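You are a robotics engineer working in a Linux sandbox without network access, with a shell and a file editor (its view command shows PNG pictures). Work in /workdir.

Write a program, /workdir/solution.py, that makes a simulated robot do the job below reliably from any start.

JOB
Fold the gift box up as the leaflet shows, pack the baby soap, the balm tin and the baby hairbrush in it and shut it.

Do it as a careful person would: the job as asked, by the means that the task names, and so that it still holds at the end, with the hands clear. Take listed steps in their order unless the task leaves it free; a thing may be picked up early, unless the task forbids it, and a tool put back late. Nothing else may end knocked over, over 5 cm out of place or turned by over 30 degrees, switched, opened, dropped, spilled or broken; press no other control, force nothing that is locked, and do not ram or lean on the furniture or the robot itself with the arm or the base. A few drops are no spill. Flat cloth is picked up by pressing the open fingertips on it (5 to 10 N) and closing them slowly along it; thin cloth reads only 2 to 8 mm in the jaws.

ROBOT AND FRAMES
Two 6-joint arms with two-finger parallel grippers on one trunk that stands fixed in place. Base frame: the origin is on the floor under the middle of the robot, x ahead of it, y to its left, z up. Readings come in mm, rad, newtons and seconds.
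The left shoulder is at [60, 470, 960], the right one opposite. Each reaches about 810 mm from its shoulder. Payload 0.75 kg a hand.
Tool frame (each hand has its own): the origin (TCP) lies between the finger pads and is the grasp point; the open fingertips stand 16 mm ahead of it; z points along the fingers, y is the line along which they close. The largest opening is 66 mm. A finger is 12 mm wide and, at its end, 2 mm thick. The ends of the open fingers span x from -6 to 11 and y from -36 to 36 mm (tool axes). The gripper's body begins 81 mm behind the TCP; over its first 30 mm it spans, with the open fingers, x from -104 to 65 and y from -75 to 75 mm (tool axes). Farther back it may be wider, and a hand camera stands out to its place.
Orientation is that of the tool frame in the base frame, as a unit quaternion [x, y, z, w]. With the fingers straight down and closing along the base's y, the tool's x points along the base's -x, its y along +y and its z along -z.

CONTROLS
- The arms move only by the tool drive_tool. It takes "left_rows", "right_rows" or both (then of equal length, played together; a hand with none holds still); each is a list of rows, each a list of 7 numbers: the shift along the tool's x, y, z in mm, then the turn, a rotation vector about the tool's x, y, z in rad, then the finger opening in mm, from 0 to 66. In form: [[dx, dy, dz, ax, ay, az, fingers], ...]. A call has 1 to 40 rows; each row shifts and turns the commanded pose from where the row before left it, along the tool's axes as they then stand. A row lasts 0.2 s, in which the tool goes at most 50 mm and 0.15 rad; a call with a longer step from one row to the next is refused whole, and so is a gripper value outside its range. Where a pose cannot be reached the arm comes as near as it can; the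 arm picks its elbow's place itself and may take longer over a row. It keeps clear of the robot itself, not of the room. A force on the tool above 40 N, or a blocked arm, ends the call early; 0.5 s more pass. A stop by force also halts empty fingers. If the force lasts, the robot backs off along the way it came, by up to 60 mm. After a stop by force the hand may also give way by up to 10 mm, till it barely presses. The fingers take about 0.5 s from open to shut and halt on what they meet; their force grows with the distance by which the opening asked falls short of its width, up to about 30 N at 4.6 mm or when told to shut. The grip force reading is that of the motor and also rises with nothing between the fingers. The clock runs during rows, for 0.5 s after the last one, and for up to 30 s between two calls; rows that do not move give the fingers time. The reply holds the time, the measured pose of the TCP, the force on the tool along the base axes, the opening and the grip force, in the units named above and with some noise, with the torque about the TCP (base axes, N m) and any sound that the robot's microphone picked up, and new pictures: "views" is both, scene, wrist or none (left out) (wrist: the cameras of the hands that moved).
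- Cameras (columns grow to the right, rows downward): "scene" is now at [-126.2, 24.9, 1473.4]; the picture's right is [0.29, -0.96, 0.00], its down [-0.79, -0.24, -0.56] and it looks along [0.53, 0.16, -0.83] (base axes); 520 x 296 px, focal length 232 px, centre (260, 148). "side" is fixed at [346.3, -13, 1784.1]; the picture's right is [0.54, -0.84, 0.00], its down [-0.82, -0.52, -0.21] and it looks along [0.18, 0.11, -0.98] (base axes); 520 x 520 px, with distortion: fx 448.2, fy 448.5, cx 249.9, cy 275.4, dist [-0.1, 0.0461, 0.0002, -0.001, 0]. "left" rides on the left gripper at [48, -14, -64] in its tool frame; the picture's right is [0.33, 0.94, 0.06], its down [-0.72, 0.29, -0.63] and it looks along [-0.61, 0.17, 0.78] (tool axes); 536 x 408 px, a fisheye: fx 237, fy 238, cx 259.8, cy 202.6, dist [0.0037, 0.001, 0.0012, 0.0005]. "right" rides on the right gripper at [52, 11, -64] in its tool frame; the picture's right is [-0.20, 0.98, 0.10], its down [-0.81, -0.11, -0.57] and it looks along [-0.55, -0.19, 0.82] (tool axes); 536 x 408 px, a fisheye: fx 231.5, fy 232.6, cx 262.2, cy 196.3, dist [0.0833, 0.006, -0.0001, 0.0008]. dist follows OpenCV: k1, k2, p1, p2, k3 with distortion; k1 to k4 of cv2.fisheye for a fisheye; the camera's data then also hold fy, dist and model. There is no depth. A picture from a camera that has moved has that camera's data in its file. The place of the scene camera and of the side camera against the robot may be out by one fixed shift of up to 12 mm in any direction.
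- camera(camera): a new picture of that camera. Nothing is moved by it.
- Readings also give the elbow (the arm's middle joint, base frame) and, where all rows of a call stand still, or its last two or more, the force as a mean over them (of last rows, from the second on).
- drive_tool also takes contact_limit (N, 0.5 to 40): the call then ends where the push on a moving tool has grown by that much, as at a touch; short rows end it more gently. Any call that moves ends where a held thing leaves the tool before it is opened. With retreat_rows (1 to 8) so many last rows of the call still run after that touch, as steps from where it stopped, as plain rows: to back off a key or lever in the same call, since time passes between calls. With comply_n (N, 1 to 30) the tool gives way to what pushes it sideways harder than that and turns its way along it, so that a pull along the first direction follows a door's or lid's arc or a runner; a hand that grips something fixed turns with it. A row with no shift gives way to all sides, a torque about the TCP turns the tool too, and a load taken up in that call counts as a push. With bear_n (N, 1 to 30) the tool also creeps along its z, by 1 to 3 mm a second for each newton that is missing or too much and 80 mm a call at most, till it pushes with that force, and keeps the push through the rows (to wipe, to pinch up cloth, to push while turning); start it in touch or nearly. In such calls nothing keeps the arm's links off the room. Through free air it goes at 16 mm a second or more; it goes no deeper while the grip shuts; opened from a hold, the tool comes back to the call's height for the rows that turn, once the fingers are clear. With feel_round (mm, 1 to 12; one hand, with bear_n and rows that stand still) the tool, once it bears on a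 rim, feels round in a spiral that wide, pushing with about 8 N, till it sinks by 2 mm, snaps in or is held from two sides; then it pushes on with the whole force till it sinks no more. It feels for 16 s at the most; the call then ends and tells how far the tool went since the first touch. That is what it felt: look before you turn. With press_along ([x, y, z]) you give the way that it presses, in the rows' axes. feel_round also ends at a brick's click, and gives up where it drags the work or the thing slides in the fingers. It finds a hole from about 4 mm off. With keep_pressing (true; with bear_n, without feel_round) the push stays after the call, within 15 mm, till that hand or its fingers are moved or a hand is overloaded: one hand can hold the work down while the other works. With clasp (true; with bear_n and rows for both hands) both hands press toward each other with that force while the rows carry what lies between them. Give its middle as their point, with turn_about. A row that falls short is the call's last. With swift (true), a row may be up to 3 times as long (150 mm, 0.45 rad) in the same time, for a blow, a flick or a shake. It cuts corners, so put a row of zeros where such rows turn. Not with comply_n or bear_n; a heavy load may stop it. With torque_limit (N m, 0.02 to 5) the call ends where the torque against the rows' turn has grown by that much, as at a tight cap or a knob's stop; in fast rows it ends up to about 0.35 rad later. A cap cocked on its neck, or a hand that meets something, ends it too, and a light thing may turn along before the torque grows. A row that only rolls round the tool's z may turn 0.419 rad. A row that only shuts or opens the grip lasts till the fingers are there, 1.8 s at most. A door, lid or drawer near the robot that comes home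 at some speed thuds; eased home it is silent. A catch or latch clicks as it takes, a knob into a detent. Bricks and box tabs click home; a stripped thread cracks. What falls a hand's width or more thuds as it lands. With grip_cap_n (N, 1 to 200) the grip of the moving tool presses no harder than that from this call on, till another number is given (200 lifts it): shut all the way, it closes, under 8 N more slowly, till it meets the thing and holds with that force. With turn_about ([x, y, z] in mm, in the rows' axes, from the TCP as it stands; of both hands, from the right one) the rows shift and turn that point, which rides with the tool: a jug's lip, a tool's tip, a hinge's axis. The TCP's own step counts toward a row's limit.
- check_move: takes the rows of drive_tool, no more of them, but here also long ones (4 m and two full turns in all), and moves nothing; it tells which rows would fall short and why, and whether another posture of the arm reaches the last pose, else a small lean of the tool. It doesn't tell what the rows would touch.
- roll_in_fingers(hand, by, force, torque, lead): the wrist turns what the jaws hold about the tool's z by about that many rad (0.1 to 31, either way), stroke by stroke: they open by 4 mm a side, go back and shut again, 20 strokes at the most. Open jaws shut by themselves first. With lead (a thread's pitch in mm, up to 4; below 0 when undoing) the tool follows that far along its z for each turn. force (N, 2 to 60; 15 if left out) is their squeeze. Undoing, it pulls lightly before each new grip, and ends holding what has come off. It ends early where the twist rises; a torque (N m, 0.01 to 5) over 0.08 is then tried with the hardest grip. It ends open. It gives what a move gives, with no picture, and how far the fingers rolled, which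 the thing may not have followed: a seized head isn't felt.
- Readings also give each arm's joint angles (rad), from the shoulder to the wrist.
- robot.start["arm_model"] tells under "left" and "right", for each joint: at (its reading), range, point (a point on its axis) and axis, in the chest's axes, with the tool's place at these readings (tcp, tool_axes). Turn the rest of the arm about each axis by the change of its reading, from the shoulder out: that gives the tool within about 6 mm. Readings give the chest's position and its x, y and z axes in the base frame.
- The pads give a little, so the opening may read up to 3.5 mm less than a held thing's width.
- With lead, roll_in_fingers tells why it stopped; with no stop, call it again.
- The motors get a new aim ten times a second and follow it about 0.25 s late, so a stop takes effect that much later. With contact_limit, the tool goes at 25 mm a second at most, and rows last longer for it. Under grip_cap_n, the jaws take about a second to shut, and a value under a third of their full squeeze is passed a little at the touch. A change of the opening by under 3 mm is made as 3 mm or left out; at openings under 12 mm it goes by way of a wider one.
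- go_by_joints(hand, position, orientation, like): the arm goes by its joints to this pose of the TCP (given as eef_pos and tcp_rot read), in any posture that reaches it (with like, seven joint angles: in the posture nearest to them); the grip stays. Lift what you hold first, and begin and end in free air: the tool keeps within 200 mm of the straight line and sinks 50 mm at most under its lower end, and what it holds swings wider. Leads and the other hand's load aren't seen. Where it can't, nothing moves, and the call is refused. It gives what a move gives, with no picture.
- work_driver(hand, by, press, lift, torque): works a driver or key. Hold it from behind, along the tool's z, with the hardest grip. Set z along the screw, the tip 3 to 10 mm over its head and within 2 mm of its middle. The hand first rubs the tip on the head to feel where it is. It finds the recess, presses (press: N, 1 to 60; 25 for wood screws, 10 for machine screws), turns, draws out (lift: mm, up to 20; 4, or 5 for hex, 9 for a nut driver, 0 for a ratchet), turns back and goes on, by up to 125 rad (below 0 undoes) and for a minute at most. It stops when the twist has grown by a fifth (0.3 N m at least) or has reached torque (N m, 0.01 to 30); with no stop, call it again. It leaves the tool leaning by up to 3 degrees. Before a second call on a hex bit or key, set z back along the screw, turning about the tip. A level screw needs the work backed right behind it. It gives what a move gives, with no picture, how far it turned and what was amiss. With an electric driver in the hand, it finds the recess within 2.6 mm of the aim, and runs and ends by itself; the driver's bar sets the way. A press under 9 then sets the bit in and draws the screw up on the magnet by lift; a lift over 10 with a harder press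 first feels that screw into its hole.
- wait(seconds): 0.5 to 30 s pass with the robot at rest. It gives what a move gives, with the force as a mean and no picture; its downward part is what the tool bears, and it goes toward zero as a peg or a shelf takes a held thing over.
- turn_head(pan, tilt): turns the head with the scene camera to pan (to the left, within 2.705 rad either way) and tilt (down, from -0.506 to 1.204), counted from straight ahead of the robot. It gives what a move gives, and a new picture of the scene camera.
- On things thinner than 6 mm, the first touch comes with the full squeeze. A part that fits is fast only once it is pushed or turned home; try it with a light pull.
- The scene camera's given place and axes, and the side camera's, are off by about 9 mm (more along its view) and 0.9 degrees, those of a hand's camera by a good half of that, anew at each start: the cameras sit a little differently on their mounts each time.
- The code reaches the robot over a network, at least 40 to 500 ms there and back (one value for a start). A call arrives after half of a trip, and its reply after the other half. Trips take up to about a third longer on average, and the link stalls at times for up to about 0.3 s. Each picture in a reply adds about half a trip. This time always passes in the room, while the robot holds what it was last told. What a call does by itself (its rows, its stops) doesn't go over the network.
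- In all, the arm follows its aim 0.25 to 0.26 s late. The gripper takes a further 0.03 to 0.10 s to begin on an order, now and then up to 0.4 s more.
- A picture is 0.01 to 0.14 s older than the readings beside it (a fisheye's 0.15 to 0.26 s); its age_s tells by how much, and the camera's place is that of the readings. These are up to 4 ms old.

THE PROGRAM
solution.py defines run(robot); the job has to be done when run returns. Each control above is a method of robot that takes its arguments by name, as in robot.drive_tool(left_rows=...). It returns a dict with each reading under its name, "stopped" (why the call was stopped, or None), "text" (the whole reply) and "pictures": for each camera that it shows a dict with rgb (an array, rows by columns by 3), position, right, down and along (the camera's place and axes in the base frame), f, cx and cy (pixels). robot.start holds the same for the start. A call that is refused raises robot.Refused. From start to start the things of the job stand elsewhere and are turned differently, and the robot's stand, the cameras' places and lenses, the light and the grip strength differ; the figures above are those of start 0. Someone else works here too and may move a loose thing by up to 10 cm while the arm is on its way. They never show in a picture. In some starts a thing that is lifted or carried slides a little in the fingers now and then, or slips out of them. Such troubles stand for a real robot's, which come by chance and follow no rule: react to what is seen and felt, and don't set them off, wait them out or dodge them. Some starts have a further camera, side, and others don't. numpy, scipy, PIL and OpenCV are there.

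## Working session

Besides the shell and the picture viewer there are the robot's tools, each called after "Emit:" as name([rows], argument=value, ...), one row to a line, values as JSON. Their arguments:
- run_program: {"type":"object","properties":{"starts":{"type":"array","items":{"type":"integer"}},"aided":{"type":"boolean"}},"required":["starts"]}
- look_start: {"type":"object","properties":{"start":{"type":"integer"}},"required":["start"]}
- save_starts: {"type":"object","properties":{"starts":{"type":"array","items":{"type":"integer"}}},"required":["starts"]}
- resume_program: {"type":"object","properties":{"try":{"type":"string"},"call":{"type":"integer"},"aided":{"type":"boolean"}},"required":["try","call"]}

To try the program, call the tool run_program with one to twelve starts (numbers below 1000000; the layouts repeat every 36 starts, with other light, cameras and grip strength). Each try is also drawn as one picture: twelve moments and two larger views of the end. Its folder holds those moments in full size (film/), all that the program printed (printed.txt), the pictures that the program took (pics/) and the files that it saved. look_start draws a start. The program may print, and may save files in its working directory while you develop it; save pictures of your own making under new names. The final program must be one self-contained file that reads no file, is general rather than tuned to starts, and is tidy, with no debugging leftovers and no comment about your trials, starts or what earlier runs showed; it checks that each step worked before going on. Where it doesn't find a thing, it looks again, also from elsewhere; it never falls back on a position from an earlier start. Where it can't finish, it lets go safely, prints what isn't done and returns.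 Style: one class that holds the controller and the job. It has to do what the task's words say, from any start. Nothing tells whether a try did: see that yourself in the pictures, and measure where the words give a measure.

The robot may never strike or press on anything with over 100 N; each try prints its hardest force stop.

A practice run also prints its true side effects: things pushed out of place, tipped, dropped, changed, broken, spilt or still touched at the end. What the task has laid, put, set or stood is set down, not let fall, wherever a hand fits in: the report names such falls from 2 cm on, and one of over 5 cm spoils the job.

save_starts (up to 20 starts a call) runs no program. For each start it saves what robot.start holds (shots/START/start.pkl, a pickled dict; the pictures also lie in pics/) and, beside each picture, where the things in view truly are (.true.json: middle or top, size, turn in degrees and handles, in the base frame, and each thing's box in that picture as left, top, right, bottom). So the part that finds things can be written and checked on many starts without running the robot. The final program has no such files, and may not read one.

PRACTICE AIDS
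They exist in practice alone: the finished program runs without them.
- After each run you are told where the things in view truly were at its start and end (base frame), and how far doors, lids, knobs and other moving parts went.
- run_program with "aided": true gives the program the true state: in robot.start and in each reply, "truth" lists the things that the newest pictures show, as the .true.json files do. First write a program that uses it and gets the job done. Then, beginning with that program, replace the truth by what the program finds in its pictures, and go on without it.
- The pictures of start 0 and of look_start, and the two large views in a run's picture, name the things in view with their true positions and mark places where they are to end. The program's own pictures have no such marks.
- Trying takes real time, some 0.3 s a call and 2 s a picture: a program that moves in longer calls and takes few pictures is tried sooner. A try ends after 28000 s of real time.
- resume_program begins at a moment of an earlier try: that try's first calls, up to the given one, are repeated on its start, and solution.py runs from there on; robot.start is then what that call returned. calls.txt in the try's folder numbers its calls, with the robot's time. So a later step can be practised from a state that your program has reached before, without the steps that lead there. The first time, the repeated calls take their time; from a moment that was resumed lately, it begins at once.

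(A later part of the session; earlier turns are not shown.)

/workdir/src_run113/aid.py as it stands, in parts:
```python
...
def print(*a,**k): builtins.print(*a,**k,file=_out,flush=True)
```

```bash
cd /workdir && cat src/d_see.py
```

```text
    # ---- Fitting the box and the arms to pictures

    def snap(self, name):
        self.reading = self.robot.wait(seconds=0.5)
        return self.view_of(name, self.robot.camera(camera=name)["pictures"][name])

    def view_of(self, name, picture):
        joints = self.joints(name) if name in ARMS else None
        if name not in self.bracket:
            tcp, rot = forward(name, joints)[:2] if name in ARMS else (WORK_PLACE - TIP, np.eye(3))
            axes, self.lens[name] = camera_axes(picture), {key: value for key, value in picture.items() if key != "rgb"}
            self.bracket[name] = (tcp + rot @ TIP - picture["position"]) @ axes, rot.T @ axes
        return self.without_hand(View(name, picture, joints, np.zeros(6), *find_features(picture)))

    def without_hand(self, view):
        if view.name not in self.blind:
            return view
        rims, dots = (found[sample(self.blind[view.name], found) == 0] for found in (view.rims, view.dots))
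        return view._replace(rims=rims, dots=dots)

    def without_slots(self, view):
        """The table, seen through the slots in the floor, looks like a dotted edge."""
        slots = self.pixels(view, self.pose[:3] + SLOTS @ spin(Z, self.pose[3]).T)
        return view._replace(dots=view.dots[cdist(view.dots, slots).min(1) > 6])

    def eye(self, view):
        """The true place and axes of the camera that took a view."""
        pivot, rot = self.fingertips(view.name, view.joints) if view.name in ARMS else (WORK_PLACE, np.eye(3))
        (ahead, turned), error = self.bracket[view.name], self.mount[view.name] + view.nudge
        axes = rot @ turned @ Rotation.from_rotvec(error[3:]).as_matrix()
        return pivot - axes @ (ahead + error[:3]), axes

    def pixels(self, view, points):
        place, axes = self.eye(view)
        return to_pixels(view.picture, (points - place) @ axes)

    def find_fingers(self, arm, views):
        """What is dark in all of a hand's views is the hand, and tells where the camera sits against the fingers."""
        light = np.percentile([view.picture["rgb"].max(2) for view in views], 80, axis=0)
        light = cv2.GaussianBlur(light, (0, 0), 0.7)
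        dark = cv2.morphologyEx(np.uint8(light < 62), cv2.MORPH_OPEN, disc(3))
        rims, picture, (ahead, axes) = find_rims(dark, light), views[0].picture, self.bracket[arm]
        self.blind[arm] = cv2.dilate(cv2.morphologyEx(dark, cv2.MORPH_CLOSE, disc(31)), disc(13))
        for gate in (50, 35, 20, 10, 6, 4, 4):
            points, normals = finger_outline(picture, TIP - axes @ (ahead + self.mount[arm][:3]), axes)

            def seen(shift):
                return to_pixels(picture, (points - TIP) @ axes + ahead + shift)

            tree = cKDTree(rims * [1, 1, 2 * gate, 2 * gate])
            gap, near = tree.query(np.c_[seen(self.mount[arm][:3]), 2 * gate * normals])
            self.mount[arm][:3] = least_squares(
                lambda shift: np.r_[((seen(shift) - rims[near, :2]) * normals).sum(1)[gap < gate], shift / 10],
                self.mount[arm][:3], loss="cauchy", f_scale=gate / 5).x
        return (gap < gate).mean()

    def match(self, views, gate):
        ends = edge_ends(self.pose, self.angles)
        return [match_card(view, *self.eye(view), ends, gate) for view in views]

    def misses(self, views, matches):
        ends = edge_ends(self.pose, self.angles)
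        return np.concatenate([off_edges(view, *self.eye(view), ends[:, edges], rays)
                               for view, (rays, edges) in zip(views, matches)])

    def support(self, views, gate=3.0):
        """How many rims and dots the card explains as it is believed to be."""
        return np.exp(-2 * (self.misses(views, self.match(views, gate)) / gate) ** 2).sum()

    def fit(self, views, unknowns, gates):
        """Gauss-Newton steps with narrowing gates. An unknown is its holder and key, its expected value and its spread."""
        count = len(unknowns)
        unknowns = unknowns + [(view.nudge, k, 0, NUDGE[k]) for view in views for k in range(6)]
        for gate in gates:
            matches = self.match(views, gate)
            misses, slopes = self.misses(views, matches), []
            for together in [[unknown] for unknown in unknowns[:count]] + [unknowns[count + k::6] for k in range(6)]:
                for holder, key, _, spread in together:
                    holder[key] += spread / 1000
                slopes.append(1000 * (self.misses(views, matches) - misses))
                for holder, key, _, spread in together:
                    holder[key] -= spread / 1000
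            slopes, cuts = np.array(slopes).T, np.cumsum([len(rays) for rays, _ in matches])[:-1]
            slopes = np.hstack([slopes[:, :count], block_diag(*np.split(slopes[:, count:], cuts))])
            weighted = slopes.T / ((gate / 3) ** 2 + misses ** 2)
            strain = np.array([(holder[key] - expected) / spread for holder, key, expected, spread in unknowns])
            doubt = np.linalg.inv(weighted @ slopes + np.eye(len(unknowns)))
            for (holder, key, _, spread), step in zip(unknowns, doubt @ (weighted @ misses + strain)):
                holder[key] -= spread * step
        return np.sqrt(np.diag(doubt))[:count] * [unknown[3] for unknown in unknowns[:count]]

    def pose_unknowns(self, spread, height=0.01):
        return [(self.pose, k, self.pose[k], s) for k, s in enumerate((spread, spread, height, spread / 200))]

    def arm_unknowns(self):
        unknowns = [(self.mount["scene"], k, 0, s) for k, s in enumerate((15, 15, 15, 0.015, 0.015, 0.015))]
        for arm in ARMS:
            unknowns += [(self.offsets[arm], k, 0, np.radians(s)) for k, s in enumerate((1, 0.6, 0.6, 3, 3, 4))]
            unknowns += [(self.shift[arm], k, 0, s) for k, s in enumerate((12, 4, 3))]
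            unknowns += [(self.mount[arm], k, 0, 0.008) for k in (3, 4, 5)]
        return unknowns

    # ---- Finding things on the table

    def from_above(self, view, image, grid):
        """An image of a view as it lies on a level grid."""
        pixels = np.float32(self.pixels(view, grid))
        return cv2.remap(image, pixels[..., 0], pixels[..., 1], cv2.INTER_LINEAR)

    def find_box(self, view, *guesses):
        """Search the table for the box's outline as the head sees it, folded as believed or as one of the guesses."""
        middle, found = np.array([450, 150, self.pose[2]]), []
        grid = level_grid(middle, (420, 780), 4)
        card = self.from_above(view, view.card, grid)
        for yaw, guess in product(np.radians(np.arange(-80, 81, 5)), ({}, *guesses)):
            if not (guesses or self.rolled()) or abs(yaw - self.pose[3]) < 0.4:
                cover, _ = draw_card(view.picture, *self.eye(view), edge_ends([*middle, yaw], self.angles | guess))
                shape = self.from_above(view, np.float32(cover), grid)
                _, score, _, at = cv2.minMaxLoc(cv2.filter2D(card, -1, shape, borderType=cv2.BORDER_CONSTANT))
                found.append((score, shape.sum(), self.angles | guess, *grid[at[::-1]][:2], yaw))
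        score, area, self.angles, *self.pose[[0, 1, 3]] = max(found, key=lambda f: f[0])
        self.fit([view], self.pose_unknowns(30), (8, 5, 3, 2, 2))
        return score / area

    def find_table(self, view):
        """The near and side edges of the table: round the box and round the largest stretch that shows no edges."""
        light = np.log(np.float32(view.picture["rgb"]) + 20)
        edges = np.linalg.norm(cv2.GaussianBlur(light, (0, 0), 1) - cv2.GaussianBlur(light, (0, 0), 2), axis=2)
        grid = level_grid(np.array([400, 0, self.pose[2]]), (180, 620), 4)
        calm = np.uint8(self.from_above(view, cv2.GaussianBlur(edges, (0, 0), 1.2) + (view.card >= 0), grid) < 0.026)
        _, parts = cv2.connectedComponents(cv2.erode(calm, disc(11), borderValue=0))
        largest = np.bincount(parts[(parts > 0) & (abs(grid[..., 1]) < 400)]).argmax()
        card = edge_ends(self.pose, self.angles)[0]
        bare = grid[cv2.dilate(np.uint8(parts == largest), disc(19)) > 0]
        sides = ConvexHull(np.vstack([bare, card - 15 * unit(card - self.pose[:3])])[:, :2]).equations
        self.table = sides[sides[:, 0] < 0.35]

    def on_table(self, points):
        """How far within the table's outline points are."""
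        return -(points[..., :2] @ self.table[:, :2].T + self.table[:, 2]).max(-1)

    def find_leaflet(self, view):
        """Where the leaflet stands, from the two large green drawings that are side by side at its foot."""
        place, axes = self.eye(view)
        cover, _ = draw_card(view.picture, place, axes, edge_ends(self.pose, self.angles))
        count, parts = cv2.connectedComponents(np.uint8((view.card > 0) & (cv2.dilate(cover, disc(7)) == 0)))
        rays = [to_rays(view.picture, np.argwhere(parts == k)[:, ::-1]) @ axes.T for k in range(1, count)]
        patches = [place + r * (self.pose[2] + 42 - place[2]) / r[:, 2:] for r in rays]
        patches = sorted((p for p in patches if np.linalg.norm(p[0] - self.pose[:3]) < 800), key=len)[-2:]
        if len(patches) == 2:
            middle, across = (patches[0].mean(0) + patches[1].mean(0)) / 2, patches[0].mean(0) - patches[1].mean(0)
            back = unit(np.cross(Z, across) * (np.cross(Z, across) @ (middle - place)))
            grid = np.array(list(product((0, 50, 100, 150, 190), np.linspace(-230, 230, 22), np.linspace(0, 270, 13))))
            grid = grid[grid @ [1, 0, 0.5] <= 190]            # it leans back on its stand
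            self.leaflet = middle - 34 * back - 42 * Z + grid @ [back, unit(across), Z + 0.5 * back]

    def cues(self, view, name, grid, cell):
        """On a level grid: the tints against the table, what is light on the card, and the edges of both."""
        free = np.ones_like(view.card, np.uint8)
        for points in [self.leaflet] + [outline_of(thing) for other, thing in self.things.items() if other != name]:
            if len(points):
                cv2.fillConvexPoly(free, cv2.convexHull(np.int32(self.pixels(view, points) + 0.5)), 0)
        if view.name in self.blind:
            free &= cv2.erode(self.blind[view.name], disc(13)) == 0
        cover, _ = draw_card(view.picture, *self.eye(view), edge_ends(self.pose, self.angles))
        red, green, _ = cv2.split(cv2.morphologyEx(np.float32(view.picture["rgb"]), cv2.MORPH_CLOSE, disc(3)))
        light = cv2.GaussianBlur(np.clip((red - 0.55 * green - 6) / 18, 0, 1), (0, 0), 1)
        image, light, table, card = (np.float32(np.atleast_3d(self.from_above(view, layer, grid))) for layer in (
            tints(view.picture["rgb"]), light, cv2.erode(free & (light > 0.2), disc(7)), cv2.erode(free & cover, disc(3))))
        table[self.on_table(grid) < (-90 if view.name in ARMS else -50)] = 0
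        calm = table * (1.001 - card) * (1.01 - image[..., 3:])
        ground, share = (cv2.GaussianBlur(part, (0, 0), 40 / cell) + part.mean((0, 1)) / 50 for part in (image * calm, calm))
        field = np.where(card, edge_field(light, 0.015 * cell), table * edge_field(image[..., :3], 0.004 * cell))
        return (image - ground / (share[..., None] + 1e-6)) * table, light * card, field

    def sightings(self, view, name, middle, reach, cell, turns):
        """The places that look most like a thing in colour and outline, as (likeness, thing), best first."""
        grid, place = level_grid(np.r_[middle[:2], self.pose[2] + SIZES[name][2] - 1], reach, cell), self.eye(view)[0]
        image, light, field = self.cues(view, name, grid, cell)
        lightness, shape = (0.4, 0.6) if view.name in ARMS else (1, 0.5)      # a hand sees sharper, but casts shadows
        weights = np.float32([lightness, 4, 2, 0.35])
        scores, slant = [], (middle - place) / (place[2] - middle[2])
        for drawn, near in (draw_thing(name, heading, slant, cell) for heading in turns):
            body = np.clip(2 * drawn[..., 3:] - 1, 0, 1)
            colour = np.maximum(likeness(image * weights, drawn * weights, near), likeness(light, body, near) - 0.2)
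            scores.append((1 - shape) * colour + shape * outline_match(field, body))
        scores = np.array(scores)
        limit, trust = (-70, 0.8) if view.name in ARMS else (-20, 0.7)       # the table is larger than the head sees it
        best = scores.max(0) * np.interp(self.on_table(grid), (limit - 10, limit, 8, 16), (0, trust, trust, 1))
        peaks, size = np.argwhere((best == cv2.dilate(best, disc(15))) & (best > 0.25)), np.array(SIZES[name])
        return [(best[at], Thing(grid[at] - size[2] / 2 * Z, turns[scores[:, at[0], at[1]].argmax()], size))
                for at in sorted(map(tuple, peaks), key=lambda at: -best[at])[:5]]

    # ---- Looking

    def head_view(self):
        self.park_both()
        return self.snap("scene")

    def still_view(self):
        """A view of the head once the card has stopped springing back."""
        view = self.head_view()
        for _ in range(6):
            self.reading = self.robot.wait(seconds=12)
            before, view = view, self.snap("scene")
            if not cv2.erode(np.uint8(abs(view.card - before.card) > 1.5), disc(3)).any():
                break
        return view

    def in_sight(self, arm, directions):
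        """Whether directions in a tool's axes are in its camera's picture, clear of the open fingers."""
        (ahead, axes), lens = self.bracket[arm], self.lens[arm]
        eye, off = TIP - axes @ (ahead + self.mount[arm][:3]), to_pixels(lens, directions @ axes) - [lens["cx"], lens["cy"]]
        at = eye + directions * (12 - eye[0]) / np.minimum(directions[..., :1], -0.001)
        clear = (at[..., 2] > 14) | (abs(at[..., 1]) < np.interp(at[..., 2], (-55, 10), (0, 24)))
        return clear & (abs(off[..., 1]) < 182) & (np.linalg.norm(off, axis=-1) < 240)

    def outlooks(self, arm, eyes, points, weights=None):
        """Options for holding an open hand's camera at one of these (cost, place), by how many points it sees."""
        options = []
        for own, eye in eyes:
            shares = np.average(self.in_sight(arm, unit(points - eye) @ ANY_TURNS), 1, weights)
            options += [(own + cost / 2 + 20 * (1 - share), [Way(eye + rot @ EYE_TO_TIP, rot, 66.0)], None)
                        for rot, cost, share in zip(ANY_TURNS, ANY_COSTS, shares) if share > 0.3]
        return self.rate(arm, options, self.standing())

    def hand_view(self, eye, points, weights=None):
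        """A picture of points from about this place, by whichever hand suits."""
        eyes = [(np.hypot(x, y) / 12, np.add(eye, (x, y, 0))) for x, y in product((-90, -45, 0, 45), (-70, 0, 70))]
        best = [(cost + 2 * self.parked(arm), arm, option[1][0])
                for arm in ARMS for cost, option, _ in self.outlooks(arm, eyes, points, weights)[:1]]
        if not best:
            raise Setback("no hand can look there")
        _, arm, way = min(best)
        self.park(OTHER[arm])
        self.reach(arm, way)
        return self.snap(arm)

    def calibrate(self, count, heights):
        """Look at the flat box in unlike postures, to learn how the arms and cameras differ from their readings."""
        views = [self.head_view()]
        self.find_box(views[0])
        before, outline = self.pose.copy(), edge_ends(np.zeros(4), self.angles)[0]
        eyes = self.in_box(np.array(list(product((300, 390, 480), range(-150, 351, 100), self.pose[2] + np.array(heights)))))
        eyes = [(np.hypot(eye[0], eye[1] - 60) / 80, eye) for eye in eyes]
        for arm in ARMS:
            costs, _, postures = zip(*self.outlooks(arm, eyes, outline[::6]))
            costs, postures, apart, own = np.array(costs), np.vstack(postures), 3.0, []
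            for _ in range(count):
                q = postures[np.argmax(apart - costs / 6)]
                apart = np.minimum(apart, np.linalg.norm((postures - q) * [3, 3, 2, 1, 1.5, 0.7], axis=1))
                self.forget_lag(arm, np.r_[18:24])
                self.travel(arm, q, 66.0)
                self.learn_lag(arm)
                own.append(self.snap(arm))
            self.park(arm)
            self.find_fingers(arm, own)
            views += map(self.without_hand, own)
        self.find_box(self.head_view())
        if np.linalg.norm(self.pose - before) > 5:
            raise Setback("the box was moved")
        self.fit(views, self.pose_unknowns(30, 30) + self.arm_unknowns(), (80, 70, 60, 45, 30, 20, 12, 8, 5, 3, 3))
        for arm in ARMS:
            if np.median([self.support([view]) for view in views if view.name == arm]) < 40:
                raise Setback("a hand's pictures do not fit the box")

    def scan(self, views, guesses):
        """Set some hinges to the one of these guesses that explains the views best."""
        def merit(guess):
            self.angles.update(guess)
            ends = edge_ends(self.pose, self.angles)
            area = sum(view.card[draw_card(view.picture, *self.eye(view), ends)[0] > 0].sum() for view in views)
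            return self.support(views, 4) + area / 70 - firmness * sum(abs(guess[name] - before[name]) for name in guess)

        before, firmness = dict(self.angles), 0.5 if self.rolled() and ROLLED in guesses else 0.03
        self.angles.update(max(guesses, key=merit))

    def look(self, *moved):
        """Find the box, and measure its pose and its hinges, of which the named ones may be anywhere."""
        head, before = self.still_view() if "back wall" in moved else self.head_view(), self.pose.copy()
        self.find_box(head, *ROUGH_GUESSES.get(moved[:1], ()))
        poses = [before] + [self.pose.copy()] * bool(np.linalg.norm((self.pose - before) * [1, 1, 1, 200]) > 8)
        self.pose, name = poses[-1].copy(), moved[0] if moved else "left side"
        rot, shift = panel_frames(np.zeros(4), self.angles)[name]
        out, along = unit(PANELS[name].hinge), abs(PANELS[name].axis)
        crease = shift + rot @ (PANELS[name].hinge + along * np.r_[np.mean(PANELS[name].outline, 0), 0])
        points = edge_points(edge_ends(np.zeros(4), self.angles))[::14]
        weights = np.exp(-(np.linalg.norm(points - crease - 30 * out, axis=1) / 120) ** 2) + 0.05
        top = points[:, 2].max() + 35 * (len(moved) > 1 and self.angles["back wall"] > 10)
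        above = np.r_[crease[:2], max(195, top + 115)]
        close = [self.hand_view(above + by, points, weights) for by in (-80 * out, 25 * out - 60 * along)]
        self.measure([head, *close], poses, moved)
        self.find_things(head)
        self.check_contents()

    def measure(self, views, poses, moved):
        """Fit the box to views, beginning at each of these poses, and keep the best."""
        before, found = self.angles | (TRAY if self.rolled() else {}), []
        for self.pose in poses:
            self.angles = dict(before)
            self.fit(views, self.pose_unknowns(8), (20, 12, 7, 4))
            clean = [self.without_slots(view) for view in views]
            for name in moved + moved[:-1]:
                self.scan(clean, GUESSES[name])
            locked = TRAY if self.rolled() and "front wall" not in moved else {}
            free = {hinge for name in moved for hinge in GUESSES[name][0]}
            hinges = [(self.angles, name, self.angles[name], 5 if name in free else 2.5)
                      for name in sorted(free | set(self.standing()))]
            self.fit(clean, self.pose_unknowns(4) + hinges, (8, 6, 4, 3, 2))
            found.append((self.support(clean), self.pose, self.angles | locked))
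        _, self.pose, self.angles = max(found, key=lambda f: f[0])
```

```bash
cd /workdir && head -5 runs/114_start290/calls.txt; grep -n "" runs/114_start290/calls.txt | sed -n 560,600p | cut -c1-200; ls runs/114_start290/pics | wc -l; ls runs/114_start290/pics | tail -12; cat fl.sh sh1.sh mk2.sh; ls tmp/*.py | tr '\n' ' '; df -h /workdir | tail -1
```

```text
1 4.1 s drive_tool
2 5.5 s turn_head
3 6.7 s wait
4 6.9 s camera
5 8.6 s wait
560:560 1382.7 s wait
561:561 1382.9 s camera
562:562 1389.9 s drive_tool
563:563 1391.1 s wait
564:564 1391.3 s camera
565:565 1398.2 s drive_tool
566:566 1399.4 s wait
567:567 1399.6 s camera
568:568 1404.7 s drive_tool
569:569 1406.4 s drive_tool
570:570 1408.1 s drive_tool
571:571 1409.4 s drive_tool
572:572 1413.9 s drive_tool
573:573 1415.8 s drive_tool
574:574 1422.2 s drive_tool
575:575 1423.8 s drive_tool
576:576 1425.1 s drive_tool
577:577 1428.2 s drive_tool
578:578 1430.1 s drive_tool
579:579 1432.6 s drive_tool
580:580 1436.8 s drive_tool
581:581 1441.0 s drive_tool
582:582 1442.5 s wait
583:583 1442.7 s camera
584:584 1447.3 s drive_tool
585:585 1448.5 s wait
586:586 1448.8 s camera
587:587 1454.6 s drive_tool
588:588 1455.8 s wait
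589:589 1456.0 s camera
590:590 1466.2 s drive_tool
591:591 1471.0 s drive_tool
592:592 1472.7 s drive_tool
593:593 1474.4 s drive_tool
594:594 1475.7 s drive_tool
595:595 1478.8 s drive_tool
596:596 1480.1 s drive_tool
597:597 1481.4 s drive_tool
598:598 1483.3 s drive_tool
599:599 1490.1 s drive_tool
600:600 1491.8 s drive_tool
236
715_scene.json
715_scene.png
718_right.json
718_right.png
721_right.json
721_right.png
731_scene.json
731_scene.png
734_right.json
734_right.png
737_right.json
737_right.png
# anomalies of a run prefix
for d in /workdir/runs/$1*; do echo "== $(basename $d)"; grep -v '^   [0-9]' $d/out.txt | grep -v '^Setback: stopped' | grep -E "${2:-!|Setback|Giving|rror|^end|after|shut}" | sed 's/stopped in row.*//' | cut -c1-${3:-120}; done
# sh sh1.sh RUNDIR FROM-REGEX [width]
sed -n "/$2/,\$p" /workdir/runs/$1/out.txt | grep -v -e '^Setback: stopped' -e 'left the tool' -e "${4:- see }" | sed 's/stopped in row.*//; s/look //; s/ right:/ R:/; s/ left:/ L:/; s/ [lr][fb]e=[0-9/]*//g; s/hand out of reach, approached as far as the arm can: row [-0-9, ]*//' | cut -c1-${3:-110}
cat src/[a-h]_*.py src/aid.py $1 > solution.py
tmp/a1.py tmp/a2.py tmp/a3.py tmp/a4.py tmp/a5.py tmp/a6.py tmp/a7.py tmp/a8.py tmp/a9.py tmp/an.py tmp/b1.py tmp/ba.py tmp/ba2.py tmp/ba3.py tmp/ba4.py tmp/ba5.py tmp/bx.py tmp/c1.py tmp/c10.py tmp/c11.py tmp/c12.py tmp/c13.py tmp/c2.py tmp/c20.py tmp/c21.py tmp/c22.py tmp/c23.py tmp/c24.py tmp/c25.py tmp/c26.py tmp/c27.py tmp/c28.py tmp/c29.py tmp/c3.py tmp/c30.py tmp/c31.py tmp/c32.py tmp/c33.py tmp/c4.py tmp/c5.py tmp/c6.py tmp/c7.py tmp/c8.py tmp/c9.py tmp/ds.py tmp/e1.py tmp/ed1.py tmp/edit1.py tmp/edit2.py tmp/edit3.py tmp/edit4.py tmp/fa.py tmp/fb.py tmp/fg.py tmp/fi.py tmp/final.py tmp/fm.py tmp/fr.py tmp/g.py tmp/h.py tmp/id.py tmp/it.py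 tmp/k.py tmp/k1.py tmp/k2.py tmp/k3.py tmp/k4.py tmp/k5.py tmp/k6.py tmp/keep.py tmp/l.py tmp/ld.py tmp/lg.py tmp/lint.py tmp/m.py tmp/m1.py tmp/m2.py tmp/mkds.py tmp/mock.py tmp/o.py tmp/p1.py tmp/p2.py tmp/q1.py tmp/r1.py tmp/r2.py tmp/r3.py tmp/r4.py tmp/reg.py tmp/s1.py tmp/s2.py tmp/s3.py tmp/sol_bg.py tmp/sy.py tmp/t.py tmp/t1.py tmp/t2.py tmp/t3.py tmp/t4.py tmp/t5.py tmp/tb.py tmp/top.py tmp/top2.py tmp/tr.py tmp/ty.py tmp/v1.py tmp/val.py tmp/z.py /dev/vda        252G   21G   61G  26% /
```

View /workdir/runs/114_start288/film.png

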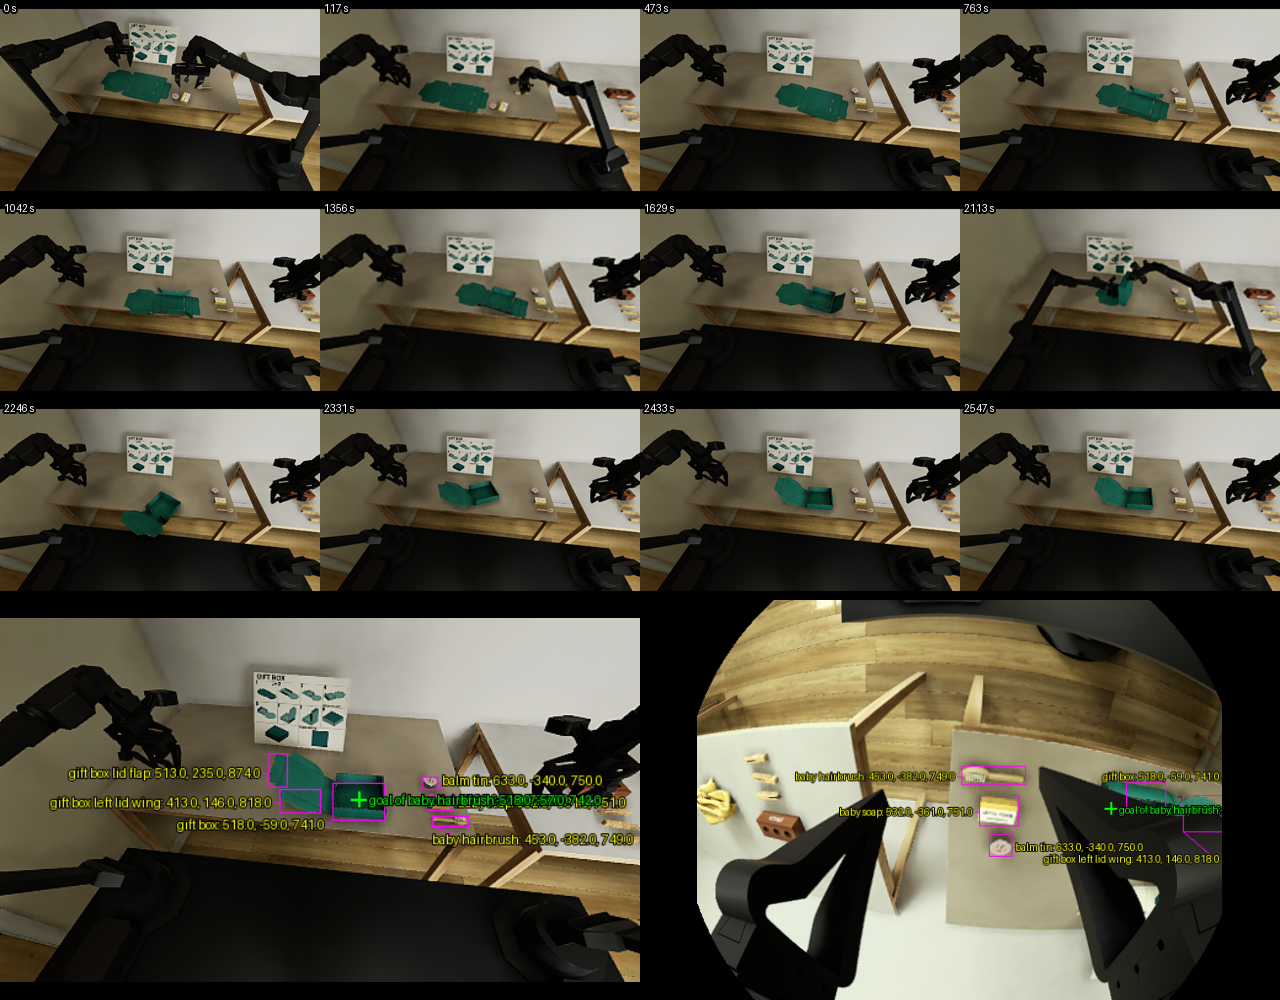

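View /workdir/runs/114_start296/film.png

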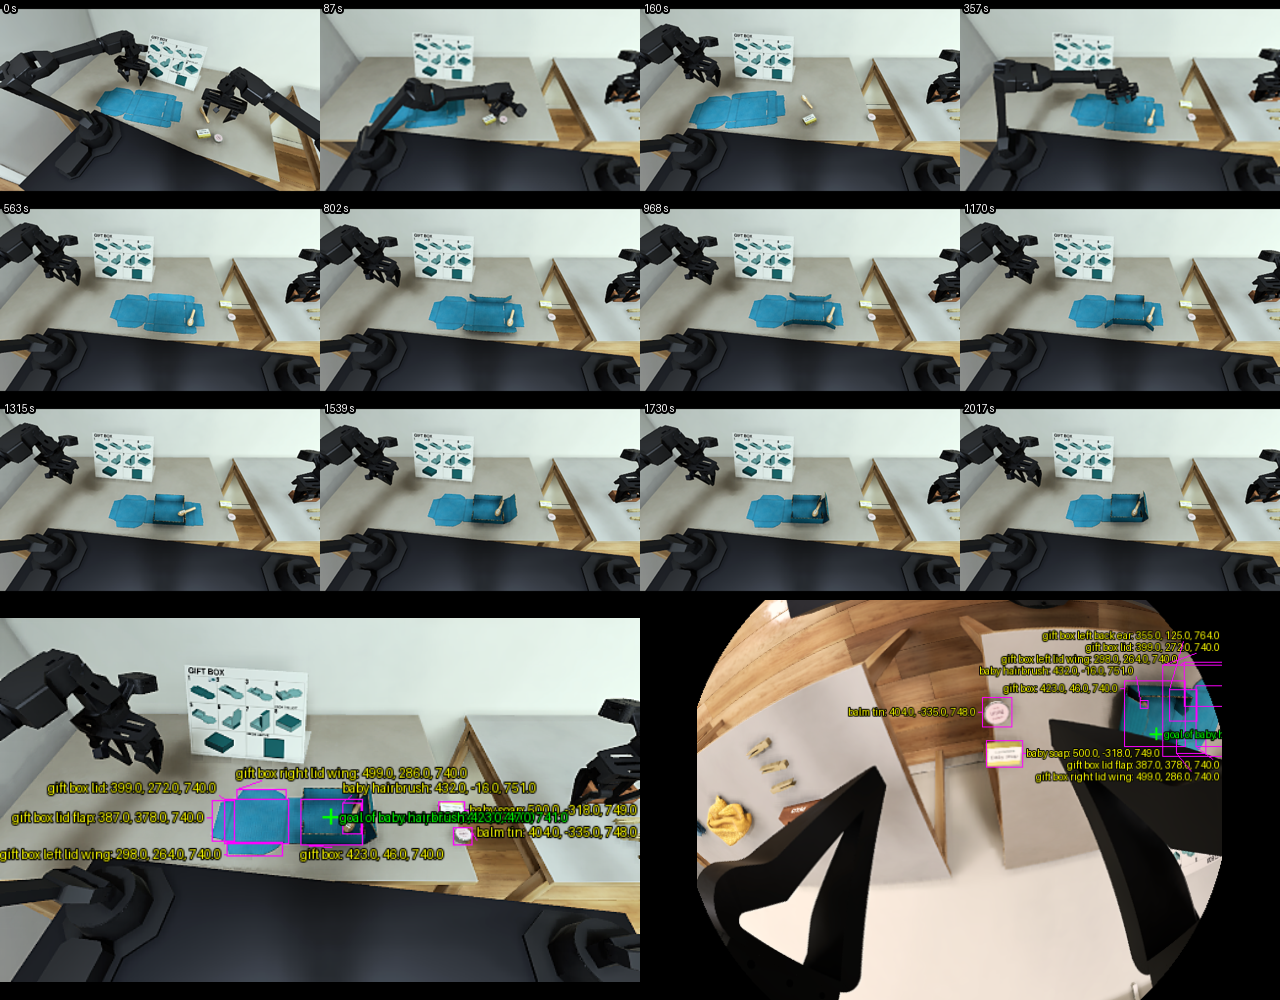

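View /workdir/runs/114_start301/film.png

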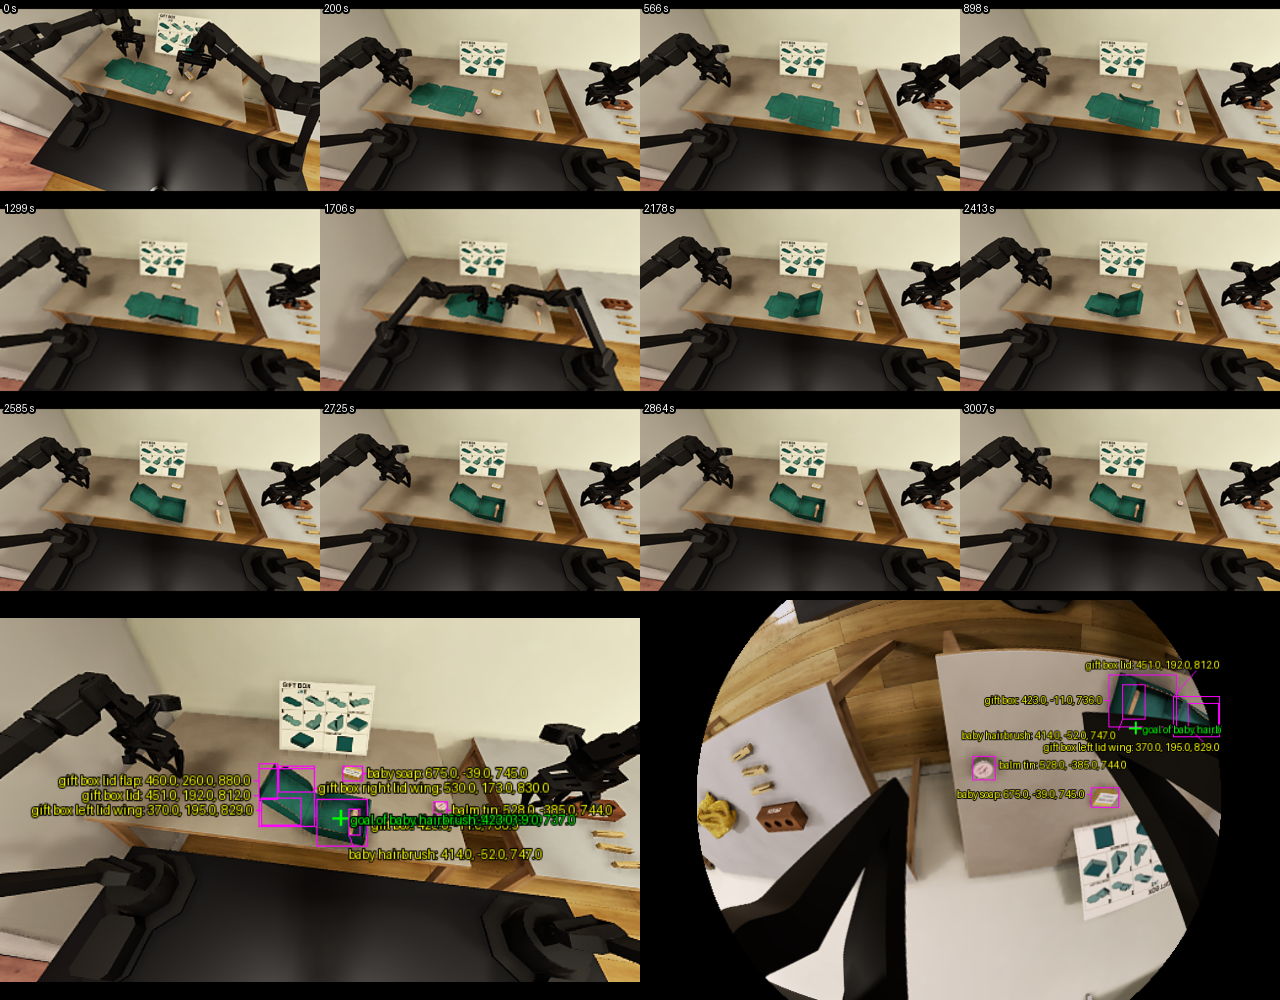

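```bash
cd /workdir && cat > tmp/mo.py <<'E'
import sys,glob,cv2,numpy as np,os
run,a,b=sys.argv[1],int(sys.argv[2]),int(sys.argv[3]);kind=sys.argv[4] if len(sys.argv)>4 else ''
fs=[f for f in glob.glob(f'runs/{run}/pics/*{kind}.png') if a<=int(os.path.basename(f).split('_')[0])<=b]
fs.sort(key=lambda f:int(os.path.basename(f).split('_')[0]))
ims=[]
for f in fs[:20]:
    im=cv2.imread(f)
    if 'scene' in f: im=im[70:250,150:430] if kind=='scene' else im[40:270,130:440]
    im=cv2.resize(im,(340,230 if kind=='scene' else 255),interpolation=cv2.INTER_AREA)
    cv2.putText(im,os.path.basename(f)[:-4],(3,14),0,.5,(0,0,255),1);ims.append(im)
while len(ims)%4: ims.append(0*ims[0])
cv2.imwrite('tmp/mo.png',np.vstack([np.hstack(ims[i:i+4]) for i in range(0,len(ims),4)]));print(len(fs))
E
ls runs/114_start296/pics | grep png | head -48 | tr '\n' ' '; echo; ls runs/114_start301/pics | grep png | head -56 | tr '\n' ' '; python tmp/mo.py 114_start296 85 190
```

```text
000_left.png 000_right.png 000_scene.png 000_side.png 002_scene.png 004_scene.png 006_scene.png 010_left.png 014_left.png 018_left.png 022_left.png 028_right.png 032_right.png 035_right.png 039_right.png 043_scene.png 045_scene.png 047_scene.png 051_left.png 055_scene.png 059_left.png 063_scene.png 067_left.png 072_right.png 090_scene.png 093_right.png 113_scene.png 116_right.png 136_scene.png 149_scene.png 168_scene.png 170_scene.png 173_left.png 176_left.png 180_left.png 183_left.png 188_left.png 192_left.png 196_left.png 199_left.png 203_right.png 207_right.png 210_right.png 213_right.png 217_right.png 220_right.png 223_right.png 226_right.png 
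000_left.png 000_right.png 000_scene.png 000_side.png 002_scene.png 004_scene.png 006_scene.png 010_left.png 014_left.png 018_left.png 022_left.png 028_right.png 032_right.png 037_right.png 041_right.png 045_scene.png 047_scene.png 049_scene.png 053_right.png 057_scene.png 061_left.png 065_scene.png 069_left.png 074_right.png 091_scene.png 094_right.png 1000_left.png 1013_scene.png 1016_left.png 1019_left.png 1033_scene.png 1036_left.png 1039_left.png 1053_scene.png 1056_left.png 1059_left.png 1075_scene.png 1078_left.png 1081_left.png 1097_scene.png 1100_left.png 1103_left.png 1112_scene.png 1115_right.png 1119_left.png 1123_right.png 112_scene.png 1141_scene.png 1144_right.png 1147_right.png 114_scene.png 1150_right.png 1156_scene.png 1159_right.png 1162_right.png 1165_right.png 13
```

View /workdir/tmp/mo.png

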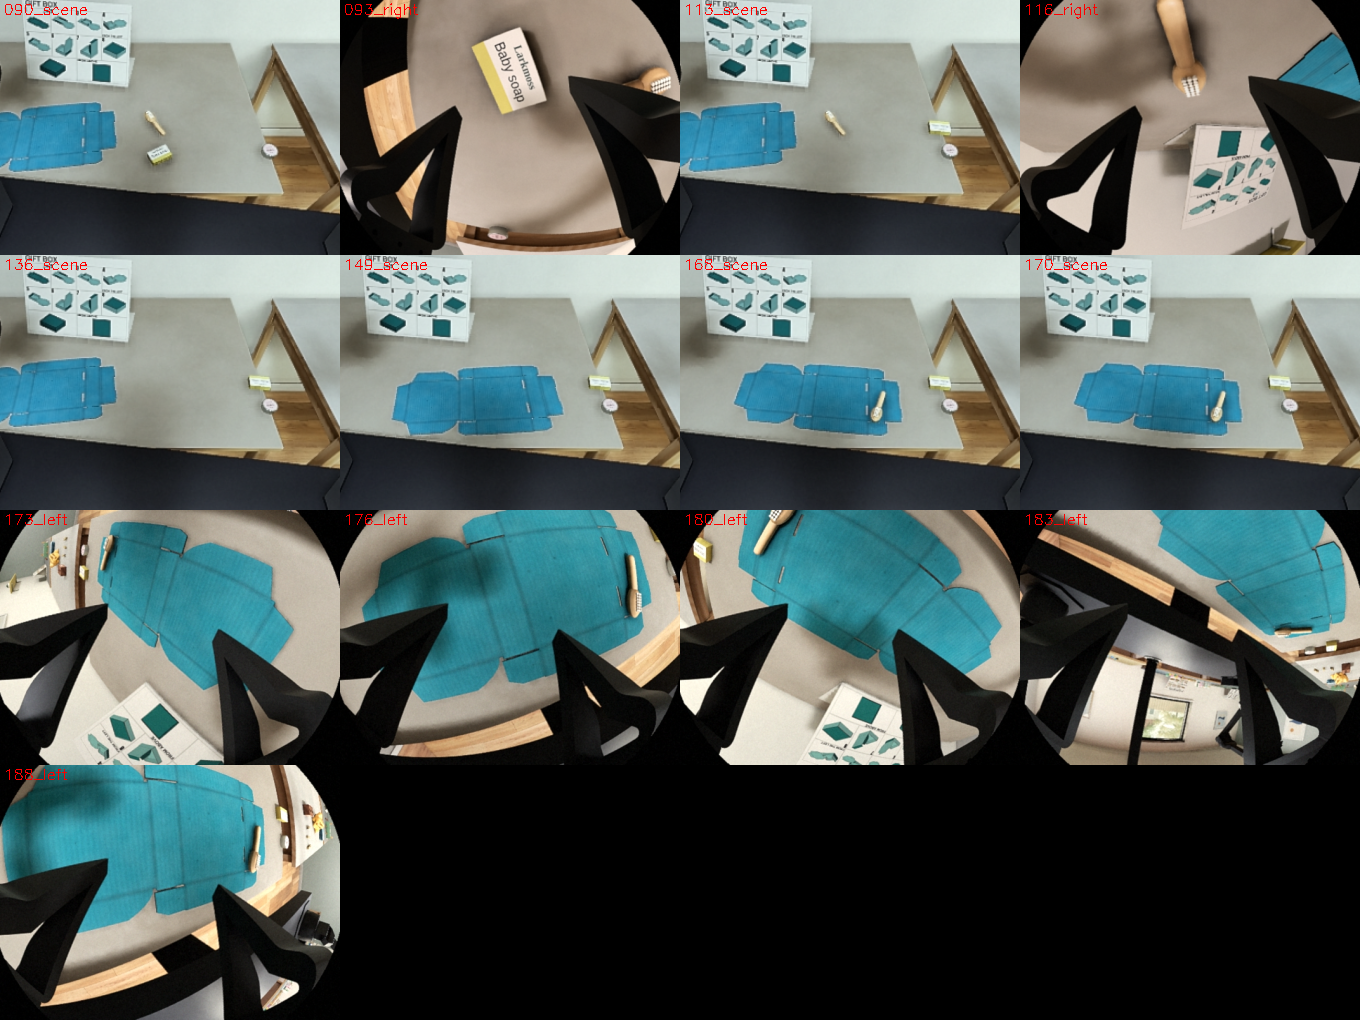

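```bash
cd /workdir && python -c "
import cv2,numpy as np
ims=[cv2.resize(cv2.imread(f'runs/114_start296/pics/{n}_scene.png')[40:200,370:520],None,fx=2.4,fy=2.4,interpolation=cv2.INTER_CUBIC) for n in ('113','136','149')]
cv2.imwrite('tmp/a.png',np.hstack(ims))"; sed -n 110,165p runs/114_start296/calls.txt | awk '{printf "%s:%s:%s ",$1,$2,substr($4,1,1)}'; python tmp/mo.py 114_start301 66 175
```

```text
110:250.1:w 111:250.2:c 112:261.3:d 113:262.9:d 114:264.6:d 115:266.1:d 116:267.6:d 117:276.2:d 118:281.6:d 119:284.4:d 120:288.3:d 121:289.4:w 122:289.6:c 123:302.1:d 124:303.8:d 125:305.5:d 126:307.0:d 127:310.9:d 128:312.0:d 129:313.6:d 130:314.9:d 131:316.6:d 132:318.2:d 133:319.9:d 134:323.0:d 135:326.1:d 136:329.8:d 137:332.7:d 138:333.9:w 139:334.0:c 140:336.4:w 141:336.6:c 142:339.9:d 143:341.0:w 144:341.2:c 145:348.4:d 146:349.5:w 147:349.7:c 148:356.9:d 149:358.1:w 150:358.2:c 151:364.4:d 152:365.6:w 153:365.8:c 154:374.6:d 155:375.9:d 156:377.1:w 157:377.2:c 158:386.1:d 159:389.0:d 160:390.2:w 161:390.4:c 162:397.5:d 163:398.7:w 164:398.9:c 165:402.1:d 12
```

View /workdir/tmp/a.png

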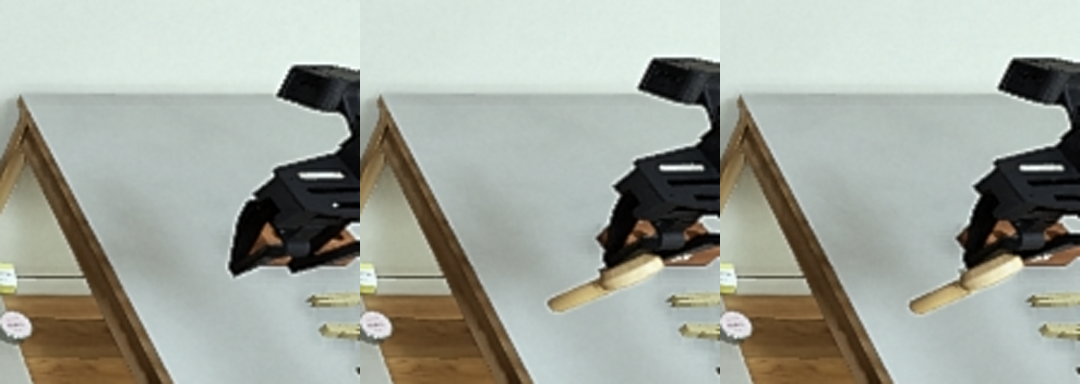

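View /workdir/tmp/mo.png

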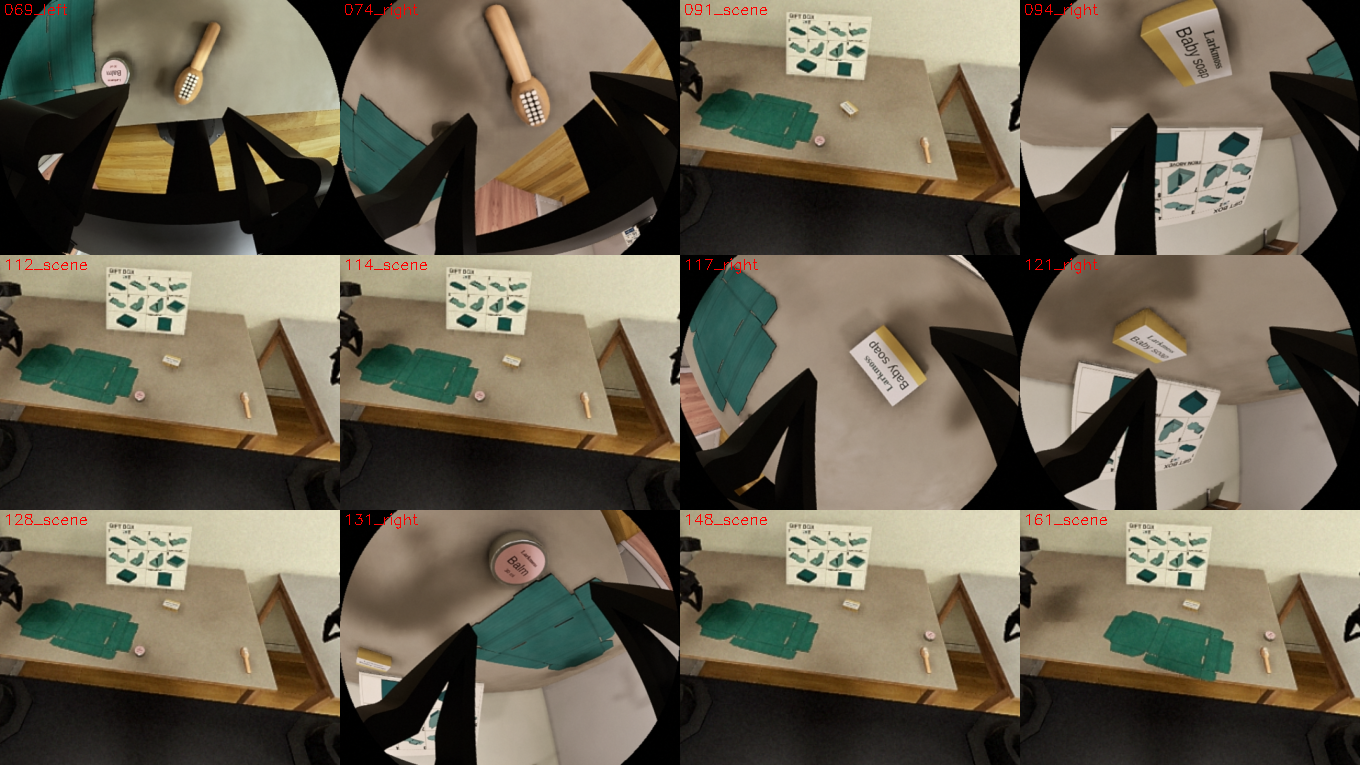

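```bash
cd /workdir && ls runs/114_start288/pics | grep scene.png | sed 's/_scene.png//' | sort -n | tr '\n' ' '; python tmp/mo.py 114_start288 800 1200 scene
```

```text
000 002 004 006 042 044 046 054 062 090 111 137 159 177 179 237 255 257 280 301 324 347 373 395 415 435 463 489 513 515 541 566 589 613 640 663 683 714 731 748 765 790 806 866 885 908 957 977 989 1003 1013 1024 1036 1047 1051 1062 1073 1086 16
```

View /workdir/tmp/mo.png

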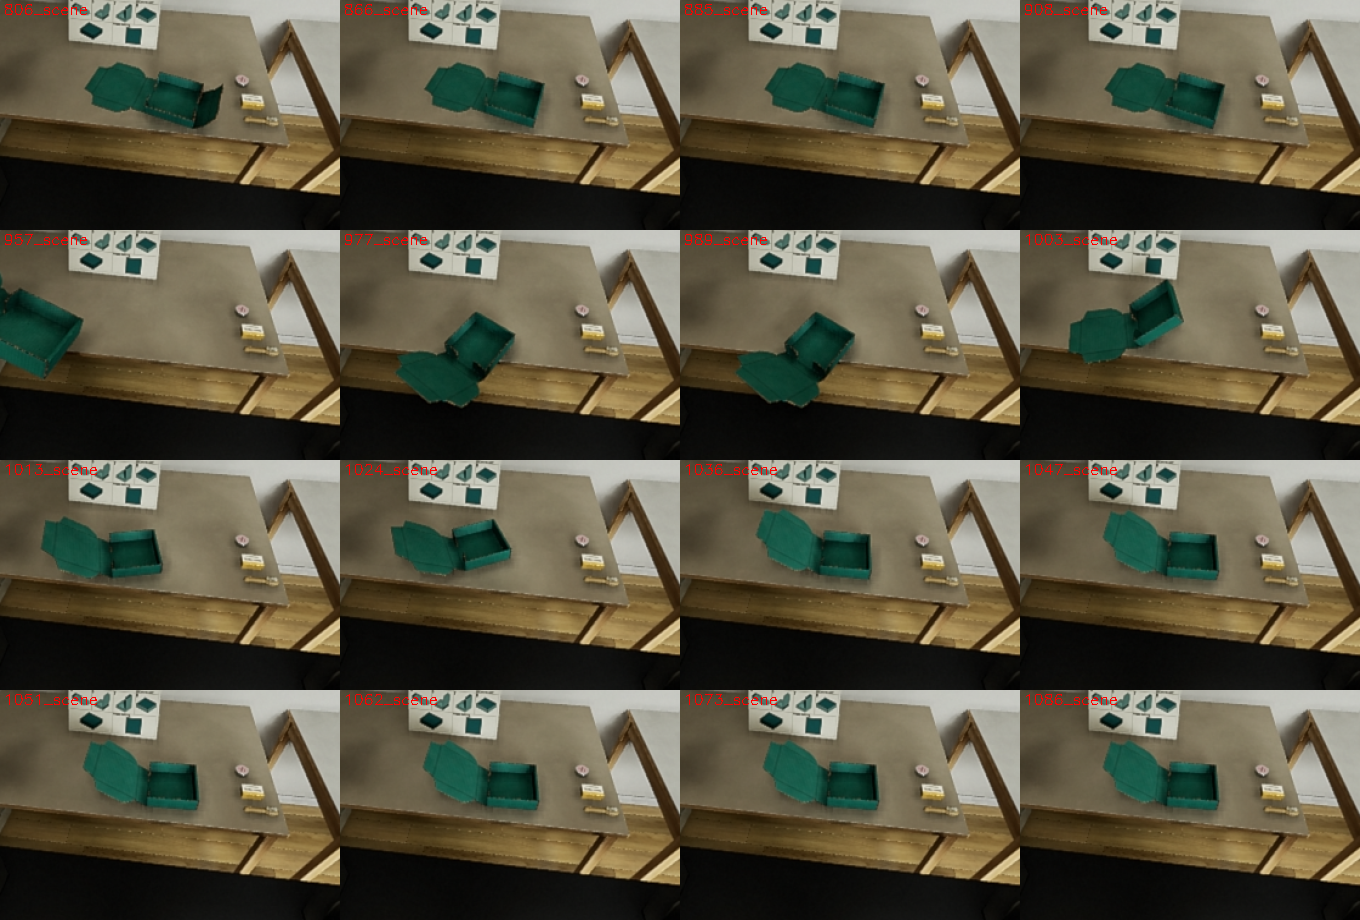

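```bash
cd /workdir && ls runs/114_start288/pics | grep png | sort -n | awk -F_ '$1>=908 && $1<=990' | tr '\n' ' '; ls runs/114_start288/film; python -c "
import cv2,numpy as np,glob
a=cv2.resize(cv2.imread('runs/114_start288/pics/957_scene.png')[40:200,30:250],None,fx=2.55,fy=2.55,interpolation=cv2.INTER_CUBIC)
fs=sorted(glob.glob('runs/114_start288/pics/96?_[lr]*.png'))
print(fs)
b=np.hstack([a,cv2.imread(fs[0])])
f=sorted(glob.glob('runs/114_start288/film/*'))[7];im=cv2.imread(f);print(f,im.shape)
h,w=im.shape[:2]
c=cv2.resize(im[int(h*.2):int(h*.6),int(w*.33):int(w*.65)],(a.shape[1],408),interpolation=cv2.INTER_CUBIC)
b=np.vstack([b,np.hstack([c,cv2.imread(fs[1])])])
cv2.imwrite('tmp/a.png',np.uint8(255*(b/255.)**.7))"
```

```text
908_scene.png 911_right.png 914_right.png 957_scene.png 961_left.png 964_left.png 977_scene.png 989_scene.png 00_0s.png
01_117s.png
02_473s.png
03_763s.png
04_1042s.png
05_1356s.png
06_1629s.png
07_2113s.png
08_2246s.png
09_2331s.png
10_2433s.png
11_2547s.png
['runs/114_start288/pics/961_left.png', 'runs/114_start288/pics/964_left.png']
runs/114_start288/film/07_2113s.png (400, 640, 3)
```

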